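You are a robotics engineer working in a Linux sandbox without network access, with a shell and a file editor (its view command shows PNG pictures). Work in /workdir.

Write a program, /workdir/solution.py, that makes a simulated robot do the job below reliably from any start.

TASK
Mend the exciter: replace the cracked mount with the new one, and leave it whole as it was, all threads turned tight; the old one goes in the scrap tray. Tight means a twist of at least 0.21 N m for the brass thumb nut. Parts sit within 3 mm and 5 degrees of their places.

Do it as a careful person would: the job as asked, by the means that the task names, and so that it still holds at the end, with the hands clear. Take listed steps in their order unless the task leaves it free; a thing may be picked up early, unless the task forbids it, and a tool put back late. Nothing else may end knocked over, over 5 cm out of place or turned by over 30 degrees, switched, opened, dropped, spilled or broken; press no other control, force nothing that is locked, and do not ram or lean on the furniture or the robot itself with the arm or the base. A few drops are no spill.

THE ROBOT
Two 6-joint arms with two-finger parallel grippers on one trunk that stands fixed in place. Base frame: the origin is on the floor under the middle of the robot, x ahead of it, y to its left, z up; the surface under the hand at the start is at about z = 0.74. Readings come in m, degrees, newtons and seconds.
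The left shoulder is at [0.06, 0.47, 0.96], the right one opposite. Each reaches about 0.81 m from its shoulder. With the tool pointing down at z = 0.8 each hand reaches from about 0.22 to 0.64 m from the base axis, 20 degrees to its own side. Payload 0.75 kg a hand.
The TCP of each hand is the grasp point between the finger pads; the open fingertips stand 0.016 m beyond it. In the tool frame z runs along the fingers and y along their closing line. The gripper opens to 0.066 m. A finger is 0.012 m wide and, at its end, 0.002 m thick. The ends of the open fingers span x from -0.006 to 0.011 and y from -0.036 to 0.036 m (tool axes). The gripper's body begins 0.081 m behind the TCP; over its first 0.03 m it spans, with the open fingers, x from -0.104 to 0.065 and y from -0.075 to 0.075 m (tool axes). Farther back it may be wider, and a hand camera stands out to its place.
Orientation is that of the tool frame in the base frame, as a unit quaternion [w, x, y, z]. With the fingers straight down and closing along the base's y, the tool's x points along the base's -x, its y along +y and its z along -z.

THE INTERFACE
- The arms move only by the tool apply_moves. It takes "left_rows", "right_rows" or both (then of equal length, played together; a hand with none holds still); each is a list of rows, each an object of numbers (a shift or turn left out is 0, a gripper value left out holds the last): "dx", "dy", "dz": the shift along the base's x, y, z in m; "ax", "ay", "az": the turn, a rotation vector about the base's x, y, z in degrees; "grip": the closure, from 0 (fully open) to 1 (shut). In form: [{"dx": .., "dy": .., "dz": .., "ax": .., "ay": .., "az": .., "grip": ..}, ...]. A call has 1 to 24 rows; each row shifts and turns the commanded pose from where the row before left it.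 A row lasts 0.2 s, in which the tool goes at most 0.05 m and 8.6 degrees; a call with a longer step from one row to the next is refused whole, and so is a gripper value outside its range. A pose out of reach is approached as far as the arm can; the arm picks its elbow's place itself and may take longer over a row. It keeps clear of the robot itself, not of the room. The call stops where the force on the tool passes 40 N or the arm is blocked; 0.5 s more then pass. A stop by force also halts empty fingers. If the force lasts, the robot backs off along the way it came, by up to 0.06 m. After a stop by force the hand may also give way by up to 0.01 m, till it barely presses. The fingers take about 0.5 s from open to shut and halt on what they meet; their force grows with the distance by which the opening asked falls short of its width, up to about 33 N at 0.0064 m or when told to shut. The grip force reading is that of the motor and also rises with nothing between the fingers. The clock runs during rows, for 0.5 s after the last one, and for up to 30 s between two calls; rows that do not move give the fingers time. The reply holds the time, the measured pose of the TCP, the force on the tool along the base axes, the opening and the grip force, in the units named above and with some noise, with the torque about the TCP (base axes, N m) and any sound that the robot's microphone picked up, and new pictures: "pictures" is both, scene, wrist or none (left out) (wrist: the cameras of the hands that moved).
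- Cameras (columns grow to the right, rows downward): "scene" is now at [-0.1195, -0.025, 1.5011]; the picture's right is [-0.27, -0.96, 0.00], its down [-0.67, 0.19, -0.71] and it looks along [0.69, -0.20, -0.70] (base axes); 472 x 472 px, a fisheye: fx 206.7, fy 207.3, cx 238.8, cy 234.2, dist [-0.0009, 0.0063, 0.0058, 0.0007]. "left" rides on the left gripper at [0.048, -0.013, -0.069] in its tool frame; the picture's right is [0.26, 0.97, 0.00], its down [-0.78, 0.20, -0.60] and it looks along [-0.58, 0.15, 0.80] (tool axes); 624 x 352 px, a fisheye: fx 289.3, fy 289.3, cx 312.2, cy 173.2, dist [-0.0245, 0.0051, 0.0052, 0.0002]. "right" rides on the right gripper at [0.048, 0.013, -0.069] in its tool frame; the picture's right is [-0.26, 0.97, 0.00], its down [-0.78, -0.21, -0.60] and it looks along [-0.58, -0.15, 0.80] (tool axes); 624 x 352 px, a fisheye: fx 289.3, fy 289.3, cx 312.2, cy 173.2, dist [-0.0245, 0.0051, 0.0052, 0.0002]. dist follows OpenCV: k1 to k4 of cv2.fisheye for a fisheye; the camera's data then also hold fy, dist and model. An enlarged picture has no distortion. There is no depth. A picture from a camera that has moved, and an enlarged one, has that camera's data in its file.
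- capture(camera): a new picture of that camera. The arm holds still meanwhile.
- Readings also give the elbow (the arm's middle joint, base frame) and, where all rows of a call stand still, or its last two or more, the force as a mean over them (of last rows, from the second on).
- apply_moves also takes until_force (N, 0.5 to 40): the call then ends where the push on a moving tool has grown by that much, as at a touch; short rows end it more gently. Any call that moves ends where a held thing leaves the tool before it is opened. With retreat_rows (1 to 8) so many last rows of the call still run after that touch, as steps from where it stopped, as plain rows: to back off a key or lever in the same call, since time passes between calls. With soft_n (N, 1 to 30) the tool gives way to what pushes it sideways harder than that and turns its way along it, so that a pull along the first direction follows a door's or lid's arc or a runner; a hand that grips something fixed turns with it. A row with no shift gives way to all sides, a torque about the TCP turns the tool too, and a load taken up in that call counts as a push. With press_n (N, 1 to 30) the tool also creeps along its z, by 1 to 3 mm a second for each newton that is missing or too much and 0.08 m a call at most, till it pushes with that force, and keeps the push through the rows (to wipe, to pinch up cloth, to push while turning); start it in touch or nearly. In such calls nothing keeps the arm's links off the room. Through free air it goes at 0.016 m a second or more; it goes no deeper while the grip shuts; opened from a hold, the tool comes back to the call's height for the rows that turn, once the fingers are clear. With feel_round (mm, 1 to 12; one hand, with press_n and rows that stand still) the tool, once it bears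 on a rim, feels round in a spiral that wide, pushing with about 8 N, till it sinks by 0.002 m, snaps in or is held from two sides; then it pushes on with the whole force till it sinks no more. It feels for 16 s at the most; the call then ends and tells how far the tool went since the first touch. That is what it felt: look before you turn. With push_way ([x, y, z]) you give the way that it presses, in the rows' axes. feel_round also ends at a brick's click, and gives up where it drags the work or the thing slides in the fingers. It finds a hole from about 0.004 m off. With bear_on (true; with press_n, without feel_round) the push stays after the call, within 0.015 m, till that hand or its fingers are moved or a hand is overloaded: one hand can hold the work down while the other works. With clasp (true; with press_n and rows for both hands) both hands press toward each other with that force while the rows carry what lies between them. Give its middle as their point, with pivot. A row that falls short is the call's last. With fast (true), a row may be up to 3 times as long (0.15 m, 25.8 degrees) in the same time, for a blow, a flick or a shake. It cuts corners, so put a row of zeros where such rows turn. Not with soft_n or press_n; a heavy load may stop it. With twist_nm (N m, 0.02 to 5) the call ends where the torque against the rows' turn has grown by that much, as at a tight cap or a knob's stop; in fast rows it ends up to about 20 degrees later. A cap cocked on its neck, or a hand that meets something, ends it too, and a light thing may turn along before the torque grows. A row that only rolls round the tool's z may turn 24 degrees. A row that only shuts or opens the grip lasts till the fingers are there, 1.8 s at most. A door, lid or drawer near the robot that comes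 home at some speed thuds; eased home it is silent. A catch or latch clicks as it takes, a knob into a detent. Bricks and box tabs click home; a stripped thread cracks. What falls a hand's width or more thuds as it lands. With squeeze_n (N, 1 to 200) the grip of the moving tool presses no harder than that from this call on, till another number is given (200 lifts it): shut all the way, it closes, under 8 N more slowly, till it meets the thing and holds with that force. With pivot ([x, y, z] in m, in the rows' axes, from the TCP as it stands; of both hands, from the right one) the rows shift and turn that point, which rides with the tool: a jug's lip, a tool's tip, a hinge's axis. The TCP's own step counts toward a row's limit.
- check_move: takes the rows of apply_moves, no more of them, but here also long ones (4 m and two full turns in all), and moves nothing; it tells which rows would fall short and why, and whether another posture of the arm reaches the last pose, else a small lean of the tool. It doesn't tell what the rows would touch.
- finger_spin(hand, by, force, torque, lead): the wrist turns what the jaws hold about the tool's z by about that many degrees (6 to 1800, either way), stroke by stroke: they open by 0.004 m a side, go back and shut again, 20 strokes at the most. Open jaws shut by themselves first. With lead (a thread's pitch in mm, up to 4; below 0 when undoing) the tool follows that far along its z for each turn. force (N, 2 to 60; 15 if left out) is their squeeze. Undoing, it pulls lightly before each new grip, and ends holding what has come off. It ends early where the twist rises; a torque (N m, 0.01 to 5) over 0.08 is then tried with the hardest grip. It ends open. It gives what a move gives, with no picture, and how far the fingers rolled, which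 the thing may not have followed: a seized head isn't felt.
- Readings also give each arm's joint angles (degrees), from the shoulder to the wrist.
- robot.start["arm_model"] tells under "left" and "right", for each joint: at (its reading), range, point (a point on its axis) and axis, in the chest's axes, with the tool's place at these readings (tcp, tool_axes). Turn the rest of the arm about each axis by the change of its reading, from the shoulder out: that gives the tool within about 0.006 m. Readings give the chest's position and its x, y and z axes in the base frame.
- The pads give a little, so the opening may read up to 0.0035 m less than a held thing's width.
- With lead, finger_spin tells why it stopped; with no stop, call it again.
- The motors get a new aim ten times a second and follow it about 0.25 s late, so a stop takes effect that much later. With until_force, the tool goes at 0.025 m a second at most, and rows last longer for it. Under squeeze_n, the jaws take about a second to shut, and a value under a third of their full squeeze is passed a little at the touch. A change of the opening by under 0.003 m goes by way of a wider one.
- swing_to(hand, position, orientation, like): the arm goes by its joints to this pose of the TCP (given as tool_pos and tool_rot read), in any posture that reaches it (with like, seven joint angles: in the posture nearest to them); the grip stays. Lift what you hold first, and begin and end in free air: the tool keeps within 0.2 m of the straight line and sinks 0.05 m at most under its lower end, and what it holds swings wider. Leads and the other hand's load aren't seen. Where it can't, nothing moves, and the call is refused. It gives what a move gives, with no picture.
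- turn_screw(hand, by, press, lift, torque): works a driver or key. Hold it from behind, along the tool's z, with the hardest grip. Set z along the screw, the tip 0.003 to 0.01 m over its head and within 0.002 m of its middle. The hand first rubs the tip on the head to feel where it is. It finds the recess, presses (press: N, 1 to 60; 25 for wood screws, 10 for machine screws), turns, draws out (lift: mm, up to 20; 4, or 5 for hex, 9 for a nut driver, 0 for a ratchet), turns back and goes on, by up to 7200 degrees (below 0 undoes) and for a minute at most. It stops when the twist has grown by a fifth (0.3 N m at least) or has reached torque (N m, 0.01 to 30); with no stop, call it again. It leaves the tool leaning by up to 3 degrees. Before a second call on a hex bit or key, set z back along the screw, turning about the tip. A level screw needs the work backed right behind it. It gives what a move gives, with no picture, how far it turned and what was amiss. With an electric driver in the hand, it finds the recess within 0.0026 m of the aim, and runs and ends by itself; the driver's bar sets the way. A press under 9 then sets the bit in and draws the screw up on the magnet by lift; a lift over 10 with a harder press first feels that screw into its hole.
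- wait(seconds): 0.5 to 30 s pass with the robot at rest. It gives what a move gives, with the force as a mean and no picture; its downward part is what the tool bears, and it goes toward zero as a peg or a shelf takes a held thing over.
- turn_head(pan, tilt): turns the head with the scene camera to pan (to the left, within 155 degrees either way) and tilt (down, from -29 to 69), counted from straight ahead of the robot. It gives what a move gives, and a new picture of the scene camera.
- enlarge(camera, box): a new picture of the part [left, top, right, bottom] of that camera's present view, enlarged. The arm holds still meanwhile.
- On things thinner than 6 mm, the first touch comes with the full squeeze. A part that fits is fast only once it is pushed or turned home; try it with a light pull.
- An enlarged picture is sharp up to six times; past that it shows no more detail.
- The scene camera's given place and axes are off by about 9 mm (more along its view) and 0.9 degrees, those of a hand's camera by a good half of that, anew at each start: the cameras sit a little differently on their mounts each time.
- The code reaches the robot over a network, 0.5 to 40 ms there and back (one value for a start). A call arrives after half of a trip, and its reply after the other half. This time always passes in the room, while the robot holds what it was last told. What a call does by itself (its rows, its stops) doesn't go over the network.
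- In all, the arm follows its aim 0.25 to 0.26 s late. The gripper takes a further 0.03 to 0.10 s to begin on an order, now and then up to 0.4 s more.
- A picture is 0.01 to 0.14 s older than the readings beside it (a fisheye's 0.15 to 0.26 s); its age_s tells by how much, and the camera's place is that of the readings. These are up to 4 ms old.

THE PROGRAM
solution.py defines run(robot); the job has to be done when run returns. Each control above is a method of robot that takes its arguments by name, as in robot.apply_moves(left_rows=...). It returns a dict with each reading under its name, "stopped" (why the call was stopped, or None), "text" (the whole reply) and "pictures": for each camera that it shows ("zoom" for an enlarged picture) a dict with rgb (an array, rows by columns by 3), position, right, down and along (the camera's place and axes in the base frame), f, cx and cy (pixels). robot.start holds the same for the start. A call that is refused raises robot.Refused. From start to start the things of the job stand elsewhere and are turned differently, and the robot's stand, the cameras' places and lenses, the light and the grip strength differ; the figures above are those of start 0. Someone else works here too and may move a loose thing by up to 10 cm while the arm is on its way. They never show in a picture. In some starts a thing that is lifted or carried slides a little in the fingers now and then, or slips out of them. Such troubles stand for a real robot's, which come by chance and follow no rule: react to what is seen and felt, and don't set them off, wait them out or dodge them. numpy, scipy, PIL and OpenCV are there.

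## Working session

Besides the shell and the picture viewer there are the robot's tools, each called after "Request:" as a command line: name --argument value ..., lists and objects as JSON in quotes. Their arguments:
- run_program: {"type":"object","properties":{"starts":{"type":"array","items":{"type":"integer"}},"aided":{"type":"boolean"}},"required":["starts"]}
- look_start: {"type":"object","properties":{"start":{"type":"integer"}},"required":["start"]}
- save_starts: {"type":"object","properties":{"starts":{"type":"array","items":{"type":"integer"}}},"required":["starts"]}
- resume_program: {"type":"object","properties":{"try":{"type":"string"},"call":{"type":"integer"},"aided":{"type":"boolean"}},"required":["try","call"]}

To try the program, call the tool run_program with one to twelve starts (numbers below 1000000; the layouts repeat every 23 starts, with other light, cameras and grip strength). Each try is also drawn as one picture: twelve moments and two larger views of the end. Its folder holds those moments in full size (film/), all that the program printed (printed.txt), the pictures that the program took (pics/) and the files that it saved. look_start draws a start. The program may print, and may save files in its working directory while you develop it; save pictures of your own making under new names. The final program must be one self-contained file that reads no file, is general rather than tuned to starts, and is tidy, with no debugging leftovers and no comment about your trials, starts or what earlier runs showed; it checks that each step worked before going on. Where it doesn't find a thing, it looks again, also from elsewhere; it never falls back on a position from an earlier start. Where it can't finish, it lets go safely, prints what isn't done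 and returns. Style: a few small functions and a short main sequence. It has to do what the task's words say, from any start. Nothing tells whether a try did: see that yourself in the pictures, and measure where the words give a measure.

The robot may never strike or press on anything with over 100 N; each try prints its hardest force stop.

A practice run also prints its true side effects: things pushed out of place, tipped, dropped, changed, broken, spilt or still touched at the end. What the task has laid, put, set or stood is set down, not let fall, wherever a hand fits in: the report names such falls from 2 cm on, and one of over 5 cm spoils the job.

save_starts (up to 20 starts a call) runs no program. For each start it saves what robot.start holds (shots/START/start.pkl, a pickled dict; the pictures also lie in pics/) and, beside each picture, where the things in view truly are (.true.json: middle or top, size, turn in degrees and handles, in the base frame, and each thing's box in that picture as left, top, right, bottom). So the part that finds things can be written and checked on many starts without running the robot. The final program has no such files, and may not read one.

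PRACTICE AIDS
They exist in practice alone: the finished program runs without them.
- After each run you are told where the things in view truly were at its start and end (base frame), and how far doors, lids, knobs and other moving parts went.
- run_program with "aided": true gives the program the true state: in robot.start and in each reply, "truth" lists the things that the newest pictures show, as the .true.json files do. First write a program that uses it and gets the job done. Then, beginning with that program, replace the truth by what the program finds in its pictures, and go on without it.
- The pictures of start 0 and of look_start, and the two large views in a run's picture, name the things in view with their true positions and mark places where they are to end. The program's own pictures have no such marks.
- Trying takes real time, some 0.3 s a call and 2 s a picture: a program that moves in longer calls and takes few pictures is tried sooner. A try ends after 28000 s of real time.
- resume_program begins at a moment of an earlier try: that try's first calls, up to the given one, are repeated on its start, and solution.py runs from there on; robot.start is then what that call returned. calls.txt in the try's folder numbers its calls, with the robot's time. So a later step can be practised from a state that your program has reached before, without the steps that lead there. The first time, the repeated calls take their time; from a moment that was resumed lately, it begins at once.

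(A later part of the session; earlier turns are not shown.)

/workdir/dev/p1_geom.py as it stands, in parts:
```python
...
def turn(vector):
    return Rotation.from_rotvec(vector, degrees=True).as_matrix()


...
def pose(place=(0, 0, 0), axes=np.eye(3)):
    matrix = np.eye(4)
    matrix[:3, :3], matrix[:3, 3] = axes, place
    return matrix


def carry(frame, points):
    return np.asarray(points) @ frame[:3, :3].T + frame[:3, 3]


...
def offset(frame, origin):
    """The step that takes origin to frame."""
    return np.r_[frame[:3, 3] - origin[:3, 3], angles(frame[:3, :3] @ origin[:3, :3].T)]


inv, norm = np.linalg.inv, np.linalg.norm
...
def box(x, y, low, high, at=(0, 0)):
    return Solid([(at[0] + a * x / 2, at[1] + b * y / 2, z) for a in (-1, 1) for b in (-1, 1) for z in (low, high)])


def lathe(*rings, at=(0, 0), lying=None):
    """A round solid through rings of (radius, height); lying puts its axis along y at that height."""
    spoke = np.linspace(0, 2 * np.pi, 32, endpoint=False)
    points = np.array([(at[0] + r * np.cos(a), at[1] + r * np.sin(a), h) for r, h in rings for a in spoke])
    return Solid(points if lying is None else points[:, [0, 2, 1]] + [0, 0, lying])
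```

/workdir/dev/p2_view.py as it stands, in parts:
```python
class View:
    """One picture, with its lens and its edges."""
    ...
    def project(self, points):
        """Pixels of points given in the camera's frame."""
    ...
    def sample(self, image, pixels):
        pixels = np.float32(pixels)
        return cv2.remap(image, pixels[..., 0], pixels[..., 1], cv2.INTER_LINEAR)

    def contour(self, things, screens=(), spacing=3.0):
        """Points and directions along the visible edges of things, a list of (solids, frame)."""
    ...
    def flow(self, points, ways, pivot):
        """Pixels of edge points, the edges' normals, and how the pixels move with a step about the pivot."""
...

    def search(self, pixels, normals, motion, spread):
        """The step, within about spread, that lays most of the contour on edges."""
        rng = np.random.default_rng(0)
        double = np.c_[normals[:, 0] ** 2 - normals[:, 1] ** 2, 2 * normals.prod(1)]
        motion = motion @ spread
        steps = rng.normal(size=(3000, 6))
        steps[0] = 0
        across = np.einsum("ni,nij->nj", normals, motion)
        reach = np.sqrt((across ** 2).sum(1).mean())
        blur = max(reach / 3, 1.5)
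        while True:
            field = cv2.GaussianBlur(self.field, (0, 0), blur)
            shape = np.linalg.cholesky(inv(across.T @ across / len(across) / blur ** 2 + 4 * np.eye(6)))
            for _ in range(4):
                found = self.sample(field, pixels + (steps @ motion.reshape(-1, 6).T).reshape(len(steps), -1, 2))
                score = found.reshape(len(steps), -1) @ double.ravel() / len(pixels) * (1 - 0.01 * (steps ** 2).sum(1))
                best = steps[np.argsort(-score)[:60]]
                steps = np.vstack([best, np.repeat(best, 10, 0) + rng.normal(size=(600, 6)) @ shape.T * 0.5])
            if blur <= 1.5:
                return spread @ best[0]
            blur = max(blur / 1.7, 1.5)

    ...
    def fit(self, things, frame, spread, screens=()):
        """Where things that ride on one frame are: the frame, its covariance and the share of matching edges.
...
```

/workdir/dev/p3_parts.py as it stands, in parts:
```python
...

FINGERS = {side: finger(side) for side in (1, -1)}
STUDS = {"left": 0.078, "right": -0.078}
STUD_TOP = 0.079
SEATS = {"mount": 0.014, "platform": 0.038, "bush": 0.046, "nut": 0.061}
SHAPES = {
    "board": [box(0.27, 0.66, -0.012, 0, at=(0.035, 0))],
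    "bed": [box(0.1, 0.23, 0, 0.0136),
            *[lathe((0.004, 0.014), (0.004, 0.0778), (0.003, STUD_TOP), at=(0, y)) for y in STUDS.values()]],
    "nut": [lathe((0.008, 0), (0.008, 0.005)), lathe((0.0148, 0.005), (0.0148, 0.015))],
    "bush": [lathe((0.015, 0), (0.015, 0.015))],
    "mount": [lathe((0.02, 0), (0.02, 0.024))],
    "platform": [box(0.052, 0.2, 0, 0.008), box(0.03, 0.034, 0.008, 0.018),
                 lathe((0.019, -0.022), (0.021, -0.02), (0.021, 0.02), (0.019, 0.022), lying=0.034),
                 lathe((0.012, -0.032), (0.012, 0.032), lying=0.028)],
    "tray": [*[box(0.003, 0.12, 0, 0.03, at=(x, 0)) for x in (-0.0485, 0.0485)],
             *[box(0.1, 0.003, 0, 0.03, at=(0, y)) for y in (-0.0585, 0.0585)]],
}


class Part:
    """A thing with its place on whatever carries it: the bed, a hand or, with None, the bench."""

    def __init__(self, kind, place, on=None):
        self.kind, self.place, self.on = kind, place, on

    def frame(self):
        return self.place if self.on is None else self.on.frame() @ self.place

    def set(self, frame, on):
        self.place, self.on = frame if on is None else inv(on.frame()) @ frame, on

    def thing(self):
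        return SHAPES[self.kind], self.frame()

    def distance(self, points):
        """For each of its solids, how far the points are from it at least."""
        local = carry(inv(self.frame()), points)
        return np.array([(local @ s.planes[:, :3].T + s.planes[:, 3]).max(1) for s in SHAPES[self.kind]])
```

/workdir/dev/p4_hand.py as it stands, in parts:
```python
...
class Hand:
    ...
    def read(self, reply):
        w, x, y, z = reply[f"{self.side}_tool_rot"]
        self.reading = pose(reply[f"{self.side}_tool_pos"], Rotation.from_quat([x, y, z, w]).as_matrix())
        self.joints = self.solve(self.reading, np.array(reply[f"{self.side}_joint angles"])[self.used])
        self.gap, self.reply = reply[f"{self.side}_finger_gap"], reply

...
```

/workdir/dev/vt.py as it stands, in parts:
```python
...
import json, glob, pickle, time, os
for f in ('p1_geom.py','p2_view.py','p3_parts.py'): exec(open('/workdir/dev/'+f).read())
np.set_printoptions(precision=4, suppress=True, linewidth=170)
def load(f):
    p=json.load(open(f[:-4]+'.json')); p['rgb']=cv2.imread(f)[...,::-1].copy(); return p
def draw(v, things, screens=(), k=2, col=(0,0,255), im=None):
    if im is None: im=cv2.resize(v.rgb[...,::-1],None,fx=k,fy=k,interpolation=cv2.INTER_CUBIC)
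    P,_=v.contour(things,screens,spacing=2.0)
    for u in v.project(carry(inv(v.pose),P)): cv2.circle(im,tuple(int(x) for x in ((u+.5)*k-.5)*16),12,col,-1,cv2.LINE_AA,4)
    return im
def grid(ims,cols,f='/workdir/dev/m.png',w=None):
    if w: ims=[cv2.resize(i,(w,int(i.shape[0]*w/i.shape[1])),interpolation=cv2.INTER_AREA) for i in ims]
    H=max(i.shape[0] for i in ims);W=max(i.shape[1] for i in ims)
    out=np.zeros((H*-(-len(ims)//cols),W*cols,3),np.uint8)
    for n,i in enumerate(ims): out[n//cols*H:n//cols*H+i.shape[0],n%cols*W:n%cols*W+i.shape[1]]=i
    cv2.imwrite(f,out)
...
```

View /workdir/dev/m.png

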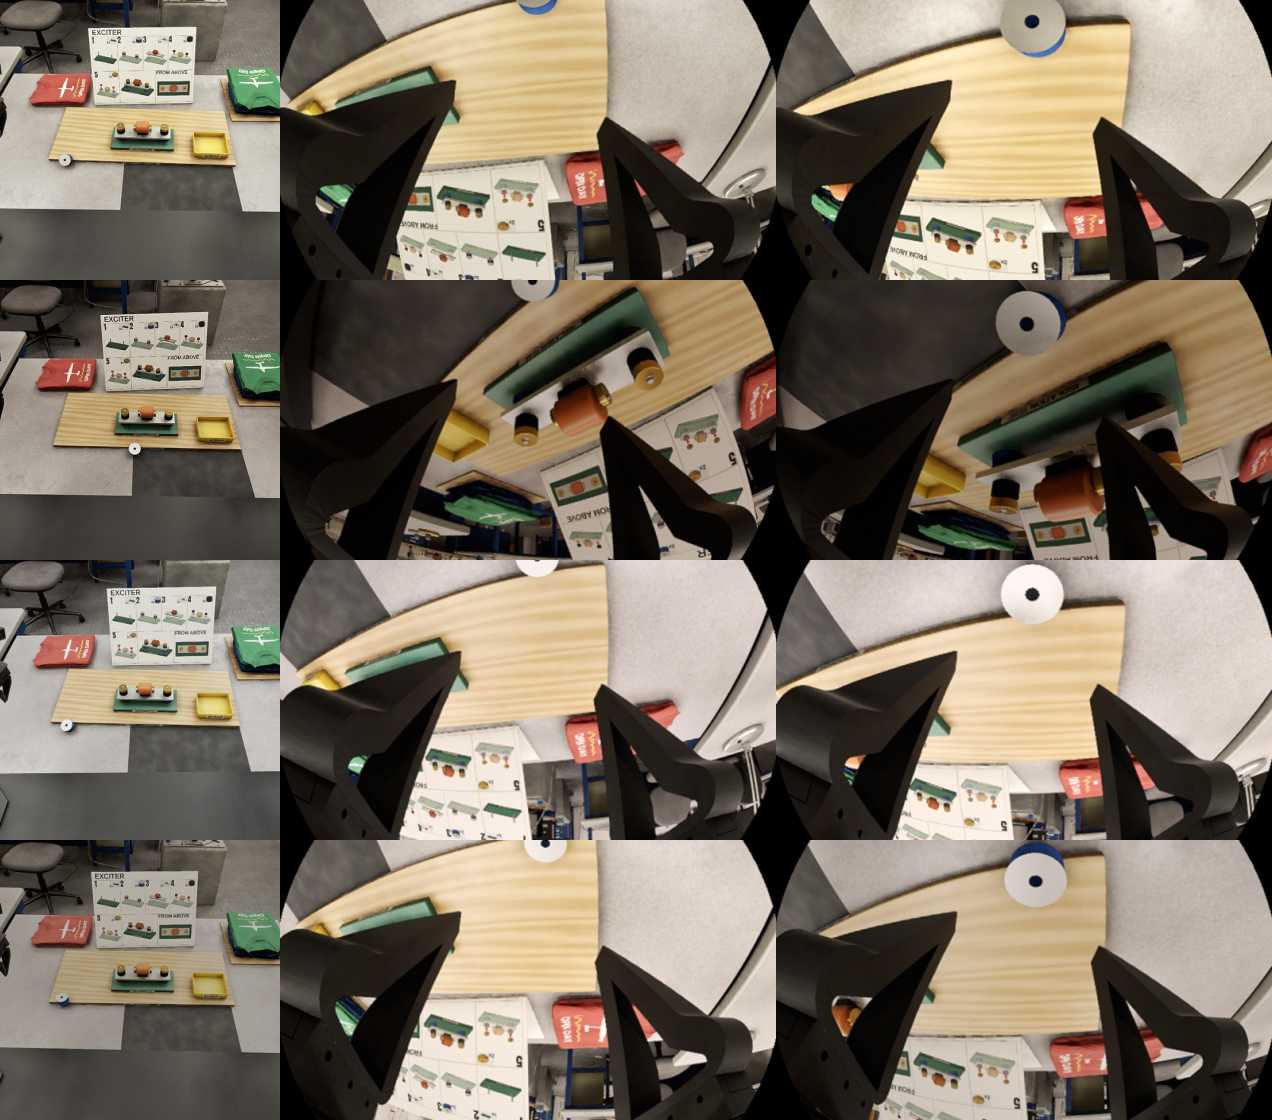

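```bash
cd /workdir/dev; cp x3.py old_x3.txt; python - <<'E'
s=open('p2_view.py').read()
s=s.replace('''    def search(self, pixels, normals, motion, spread):
        """The step, within about spread, that lays most of the contour on edges."""
        rng = np.random.default_rng(0)
        double = np.c_[normals[:, 0] ** 2 - normals[:, 1] ** 2, 2 * normals.prod(1)]
''','''    def support(self, field, pixels, normals):
        """For each row of pixels, how well the edges there agree with these normals."""
        double = np.c_[normals[:, 0] ** 2 - normals[:, 1] ** 2, 2 * normals.prod(1)]
        return self.sample(field, pixels).reshape(len(pixels), -1) @ double.ravel() / len(normals)

    def unexplained(self, things, blur):
        """The edges that do not belong to these things."""
        field = self.field.copy()
        for pixel in self.project(carry(inv(self.pose), self.contour(things, spacing=1.5)[0])) if things else []:
            cv2.circle(field, pixel.round().astype(int).tolist(), 2, (0, 0), -1)
        return cv2.GaussianBlur(field, (0, 0), blur)

    def scan(self, field, things, frame, places):
        """The place, among these, where things that ride on a frame lie best on edges: its score and the frame."""
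        points, ways = self.contour([(solids, frame @ place) for solids, place in things])
        if len(points) < 12:
            return 0, frame
        points, ways = points[::len(points) // 70 + 1], ways[::len(points) // 70 + 1]
        shifts = places - frame[:3, 3] * [1, 1, 0]
        pixels = self.project(carry(inv(self.pose), points + shifts[:, None]))
        scores = self.support(field, pixels, self.flow(points, ways, frame[:3, 3])[1])
        return scores.max(), pose(shifts[scores.argmax()]) @ frame

    def search(self, pixels, normals, motion, spread):
        """The step, within about spread, that lays most of the contour on edges."""
        rng = np.random.default_rng(0)
''')
s=s.replace('''                found = self.sample(field, pixels + (steps @ motion.reshape(-1, 6).T).reshape(len(steps), -1, 2))
                score = found.reshape(len(steps), -1) @ double.ravel() / len(pixels) * (1 - 0.01 * (steps ** 2).sum(1))
''','''                moved = pixels + (steps @ motion.reshape(-1, 6).T).reshape(len(steps), -1, 2)
                score = self.support(field, moved, normals) * (1 - 0.01 * (steps ** 2).sum(1))
''')
open('p2_view.py','w').write(s)
s=open('p3_parts.py').read()
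a=s.index('SHAPES = {')
s=s[:a]+'''SHAPES = {
    "board": [box(0.27, 0.66, -0.012, 0, at=(0.035, 0))],
    "bed": [box(0.1, 0.23, 0, 0.0136)],
    "studs": [lathe((0.004, 0.014), (0.004, 0.0778), (0.003, STUD_TOP), at=(0, y)) for y in STUDS.values()],
    "nut": [lathe((0.008, 0), (0.008, 0.005)), lathe((0.0148, 0.005), (0.0148, 0.015)), bore(0.015)],
    "bush": [lathe((0.015, 0), (0.015, 0.015)), bore(0.015)],
    "mount": [lathe((0.02, 0), (0.02, 0.024)), bore(0.024)],
    "platform": [box(0.052, 0.2, 0, 0.008), *[bore(0.008, y) for y in STUDS.values()], box(0.03, 0.034, 0.008, 0.018),
                 lathe((0.019, -0.022), (0.021, -0.02), (0.021, 0.02), (0.019, 0.022), lying=0.034),
                 lathe((0.012, -0.032), (0.012, 0.032), lying=0.028)],
    "tray": [*[box(0.003, 0.12, 0, 0.03, at=(x, 0)) for x in (-0.0485, 0.0485)],
             *[box(0.1, 0.003, 0, 0.03, at=(0, y)) for y in (-0.0585, 0.0585)], box(0.094, 0.114, 0, 0.004)],
}


class Part:
    """A thing with its place on whatever carries it: the bed, a hand or, with None, the bench."""

    def __init__(self, name, place, on=None):
        self.name, self.kind, self.place, self.on = name, name.split()[-1], place, on

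    def frame(self):
        return self.place if self.on is None else self.on.frame() @ self.place

    def set(self, frame, on):
        self.place, self.on = frame if on is None else inv(on.frame()) @ frame, on

    def thing(self):
        return SHAPES[self.kind], self.frame()

    def distance(self, points):
        """How far the points are from it at least; below zero inside it."""
        local = carry(inv(self.frame()), points)
        return np.min([(local @ s.planes[:, :3].T + s.planes[:, 3]).max(1) for s in SHAPES[self.kind]], 0)
'''
s=s.replace('''FINGERS = {side''','''def bore(height, y=0):
    return lathe((0.0045, 0), (0.0045, height), at=(0, y))


FINGERS = {side''')
open('p3_parts.py','w').write(s)
E
cat > t13.py <<'E'
from vt import *
import sys
def gridp(c,r,step): return np.array([(x,y,0) for x in np.arange(-r[0],r[0],step) for y in np.arange(-r[1],r[1],step)])+c
EX=[(SHAPES['bed'],pose()),(SHAPES['studs'],pose()),(SHAPES['platform'],pose((0,0,.038)))]+[(SHAPES[k],pose((0,y,SEATS[k]))) for k in('mount','bush','nut') for y in STUDS.values()]
ALL=EX+[(SHAPES['board'],pose())]
ims=[]
for n in (1,2,3,7,10,12,16,18):
    V=pickle.load(open(f'../runs/025_start{n}/views.dat','rb')); head=pose((0,0,-.752)); v=View(V['zoom']); v.pose=head@v.pose; t=time.time()
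    f=v.unexplained([],2); G=gridp([.52,0,0],(.2,.4),.007)
    R=[v.scan(f,EX,pose((.52,0,0),turn([0,0,a])),G) for a in range(-90,90,10)]; sc,fr=max(R,key=lambda r:r[0])
    fr,_,sh=v.fit(ALL,fr,[.008,.008,.01,1,1,4]); true=head@inv(V['base'])
    eye=v.pose[:3,3]; lev=pose(eye,turn(np.degrees(np.cross(fr[:3,2],[0,0,1]))))@pose(-eye)@fr
    print(n,np.round(sorted([r[0] for r in R])[::-1][:5],2),'share %.2f'%sh,(offset(fr,true)*[1e3,1e3,1e3,1,1,1]).round(1),(offset(lev,true)*[1e3,1e3,1e3,1,1,1]).round(1),'%.1fs'%(time.time()-t))
    head=inv(fr)@head; v=View(V['zoom2']); v.pose=head@v.pose; t=time.time()
    a,_,sh=v.fit(ALL,pose(),[.002,.002,.002,.2,.2,.2]); v.pose=inv(a)@v.pose
    f=v.unexplained(ALL,1.5); c=np.array([-.03,.2,0]); G=gridp(c,(.15,.19),.003)
    A=[(0,0)]+[(25,h) for h in range(0,360,90)]+[(90,h) for h in range(0,180,30)]
    R=[(*v.scan(f,[(SHAPES['mount'],pose())],pose(c+[0,0,.012+.008*(a>45)],turn([0,0,h])@turn([0,a,0]))@pose((0,0,-.012)),G),a,h) for a,h in A]; R.sort(key=lambda r:-r[0])
    out=[]
    for sc,fr,a,h in R[:4]:
        fr,_,s2=v.fit([(SHAPES['mount'],pose())],fr,[.004,.004,.004,6,6,3],ALL); out.append((s2,fr)); print('     ',a,h,'%.2f %.2f'%(sc,s2),((carry(fr,[0,0,.012])-carry(V['mount'],[0,0,.012]))*1e3).round(1),(fr[:2,2]*57.3).round(),(V['mount'][:2,2]*57.3).round())
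    ims.append(draw(v,ALL+[(SHAPES['mount'],max(out,key=lambda o:o[0])[1])],k=1)[100:400])
grid(ims,3)
E
export OMP_NUM_THREADS=1 OPENBLAS_NUM_THREADS=1; python t13.py
```

```text
1 [0.44 0.35 0.3  0.26 0.22] share 0.79 [ 7.7  0.1  5.   0.1 -0.4 -0.1] [ 2.9 -1.   0.9  0.  -0.  -0.1] 3.4s
      25 180 0.45 0.80 [-1.5 -0.3  3.8] [-29.  -1.] [-35.  -0.]
      25 0 0.34 0.45 [1.3 0.5 2.9] [24. -0.] [-35.  -0.]
      25 270 0.31 0.41 [-4.5  2.8  2.6] [ -3. -21.] [-35.  -0.]
      25 90 0.31 0.44 [-1.7  0.6  2.7] [-1. 25.] [-35.  -0.]
2 [0.45 0.34 0.33 0.25 0.19] share 0.78 [ -7.4 -22.3  -4.   -0.2   0.1  -0.7] [ -5.9 -19.1  -3.   -0.    0.   -0.7] 0.9s
      25 180 0.44 0.99 [-0.9  1.5  4.6] [-31.  -1.] [-22.  -0.]
      90 90 0.29 0.57 [-68.4  17.3  11.6] [-1. 57.] [-22.  -0.]
      25 270 0.25 0.37 [-5.1  5.8  2.3] [ -5. -22.] [-22.  -0.]
      90 150 0.25 0.23 [-6.1  0.3 13.9] [-50.  28.] [-22.  -0.]
3 [0.48 0.35 0.33 0.25 0.24] share 0.81 [-11.3  -3.5  -9.1  -0.2   0.3  -0.2] [-7.5 -1.1 -6.  -0.   0.  -0.2] 2.1s
      0 0 0.54 0.96 [ 0.7  1.1 -0.3] [-1. -1.] [0. 0.]
      25 180 0.44 0.34 [ 4.6  1.2 -0.3] [-23.  -1.] [0. 0.]
      90 30 0.38 0.65 [-4.  -1.9  6.8] [49. 29.] [0. 0.]
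      25 270 0.36 0.39 [ 1.1  4.7 -0.1] [  1. -23.] [0. 0.]
7 [0.46 0.36 0.35 0.24 0.22] share 0.81 [ 0.5 20.2  3.5  1.5 -0.5 -1. ] [-6.6  0.3 -0.5  0.  -0.  -1. ] 1.2s
      0 0 0.60 0.96 [-1.8 -0.  -0.7] [-1. -0.] [0. 0.]
      25 180 0.43 0.38 [3.9 0.2 0.7] [-22.  -0.] [0. 0.]
      90 30 0.40 0.53 [-8.6 -2.8  7.8] [50. 28.] [0. 0.]
      25 270 0.40 0.31 [-1.2  5.1  0.3] [ -0. -24.] [0. 0.]
10 [0.46 0.36 0.34 0.25 0.23] share 0.82 [  6.6 -14.4  -1.2  -1.3  -0.1   0.1] [ 4.8  2.5  0.5 -0.  -0.   0.1] 1.1s
      0 0 0.68 0.90 [ 1.2  0.7 -0.2] [-1. -0.] [0. 0.]
      90 30 0.48 0.69 [-5.9 -3.9  8.1] [49. 30.] [0. 0.]
      25 180 0.42 0.41 [ 2.4 -0.3  1.8] [-21.  -1.] [0. 0.]
      25 270 0.41 0.37 [1.2 4.8 0.1] [ -1. -24.] [0. 0.]
12 [0.43 0.34 0.26 0.22 0.21] share 0.79 [12.6 22.   7.9  0.9 -0.8  0.4] [ 1.8 10.5 -4.5  0.  -0.   0.4] 1.0s
      0 0 0.60 0.90 [ 0.1  1.4 -0. ] [-1. -1.] [0. 0.]
      90 30 0.42 0.61 [-6.2 -2.7  7.5] [49. 29.] [0. 0.]
      25 270 0.40 0.26 [ 1.8  5.6 -1.1] [ -0. -24.] [0. 0.]
      25 180 0.39 0.36 [6.1 1.6 1.4] [-22.  -0.] [0. 0.]
16 [0.44 0.31 0.29 0.22 0.2 ] share 0.76 [-2.  -6.6  5.5 -0.5 -0.6  0.1] [-9.2 -0.2 -0.2 -0.  -0.   0.1] 1.0s
      25 180 0.48 0.96 [-2.8 -0.8  5. ] [-21.   3.] [-21.  -0.]
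      0 0 0.37 0.34 [-8.1 -1.8  6.4] [-1.  0.] [-21.  -0.]
      90 60 0.33 0.49 [-8.9 -5.4 13.4] [29. 49.] [-21.  -0.]
      25 90 0.32 0.39 [-5.3 -2.5  6.3] [-0. 24.] [-21.  -0.]
18 [0.44 0.34 0.31 0.2  0.2 ] share 0.76 [ 8.5 -0.6 -3.3  0.8  0.2 -0.4] [ 11.2 -11.3  -1.3   0.    0.   -0.4] 1.0s
      0 0 0.49 0.94 [2.5 2.  0. ] [-1. -1.] [0. 0.]
      25 180 0.32 0.32 [6. 2. 0.] [-23.   0.] [0. 0.]
      90 30 0.30 0.67 [-2.2 -0.9  7.1] [50. 29.] [0. 0.]
      25 270 0.30 0.35 [2.6 5.  0.1] [  0. -24.] [0. 0.]
```

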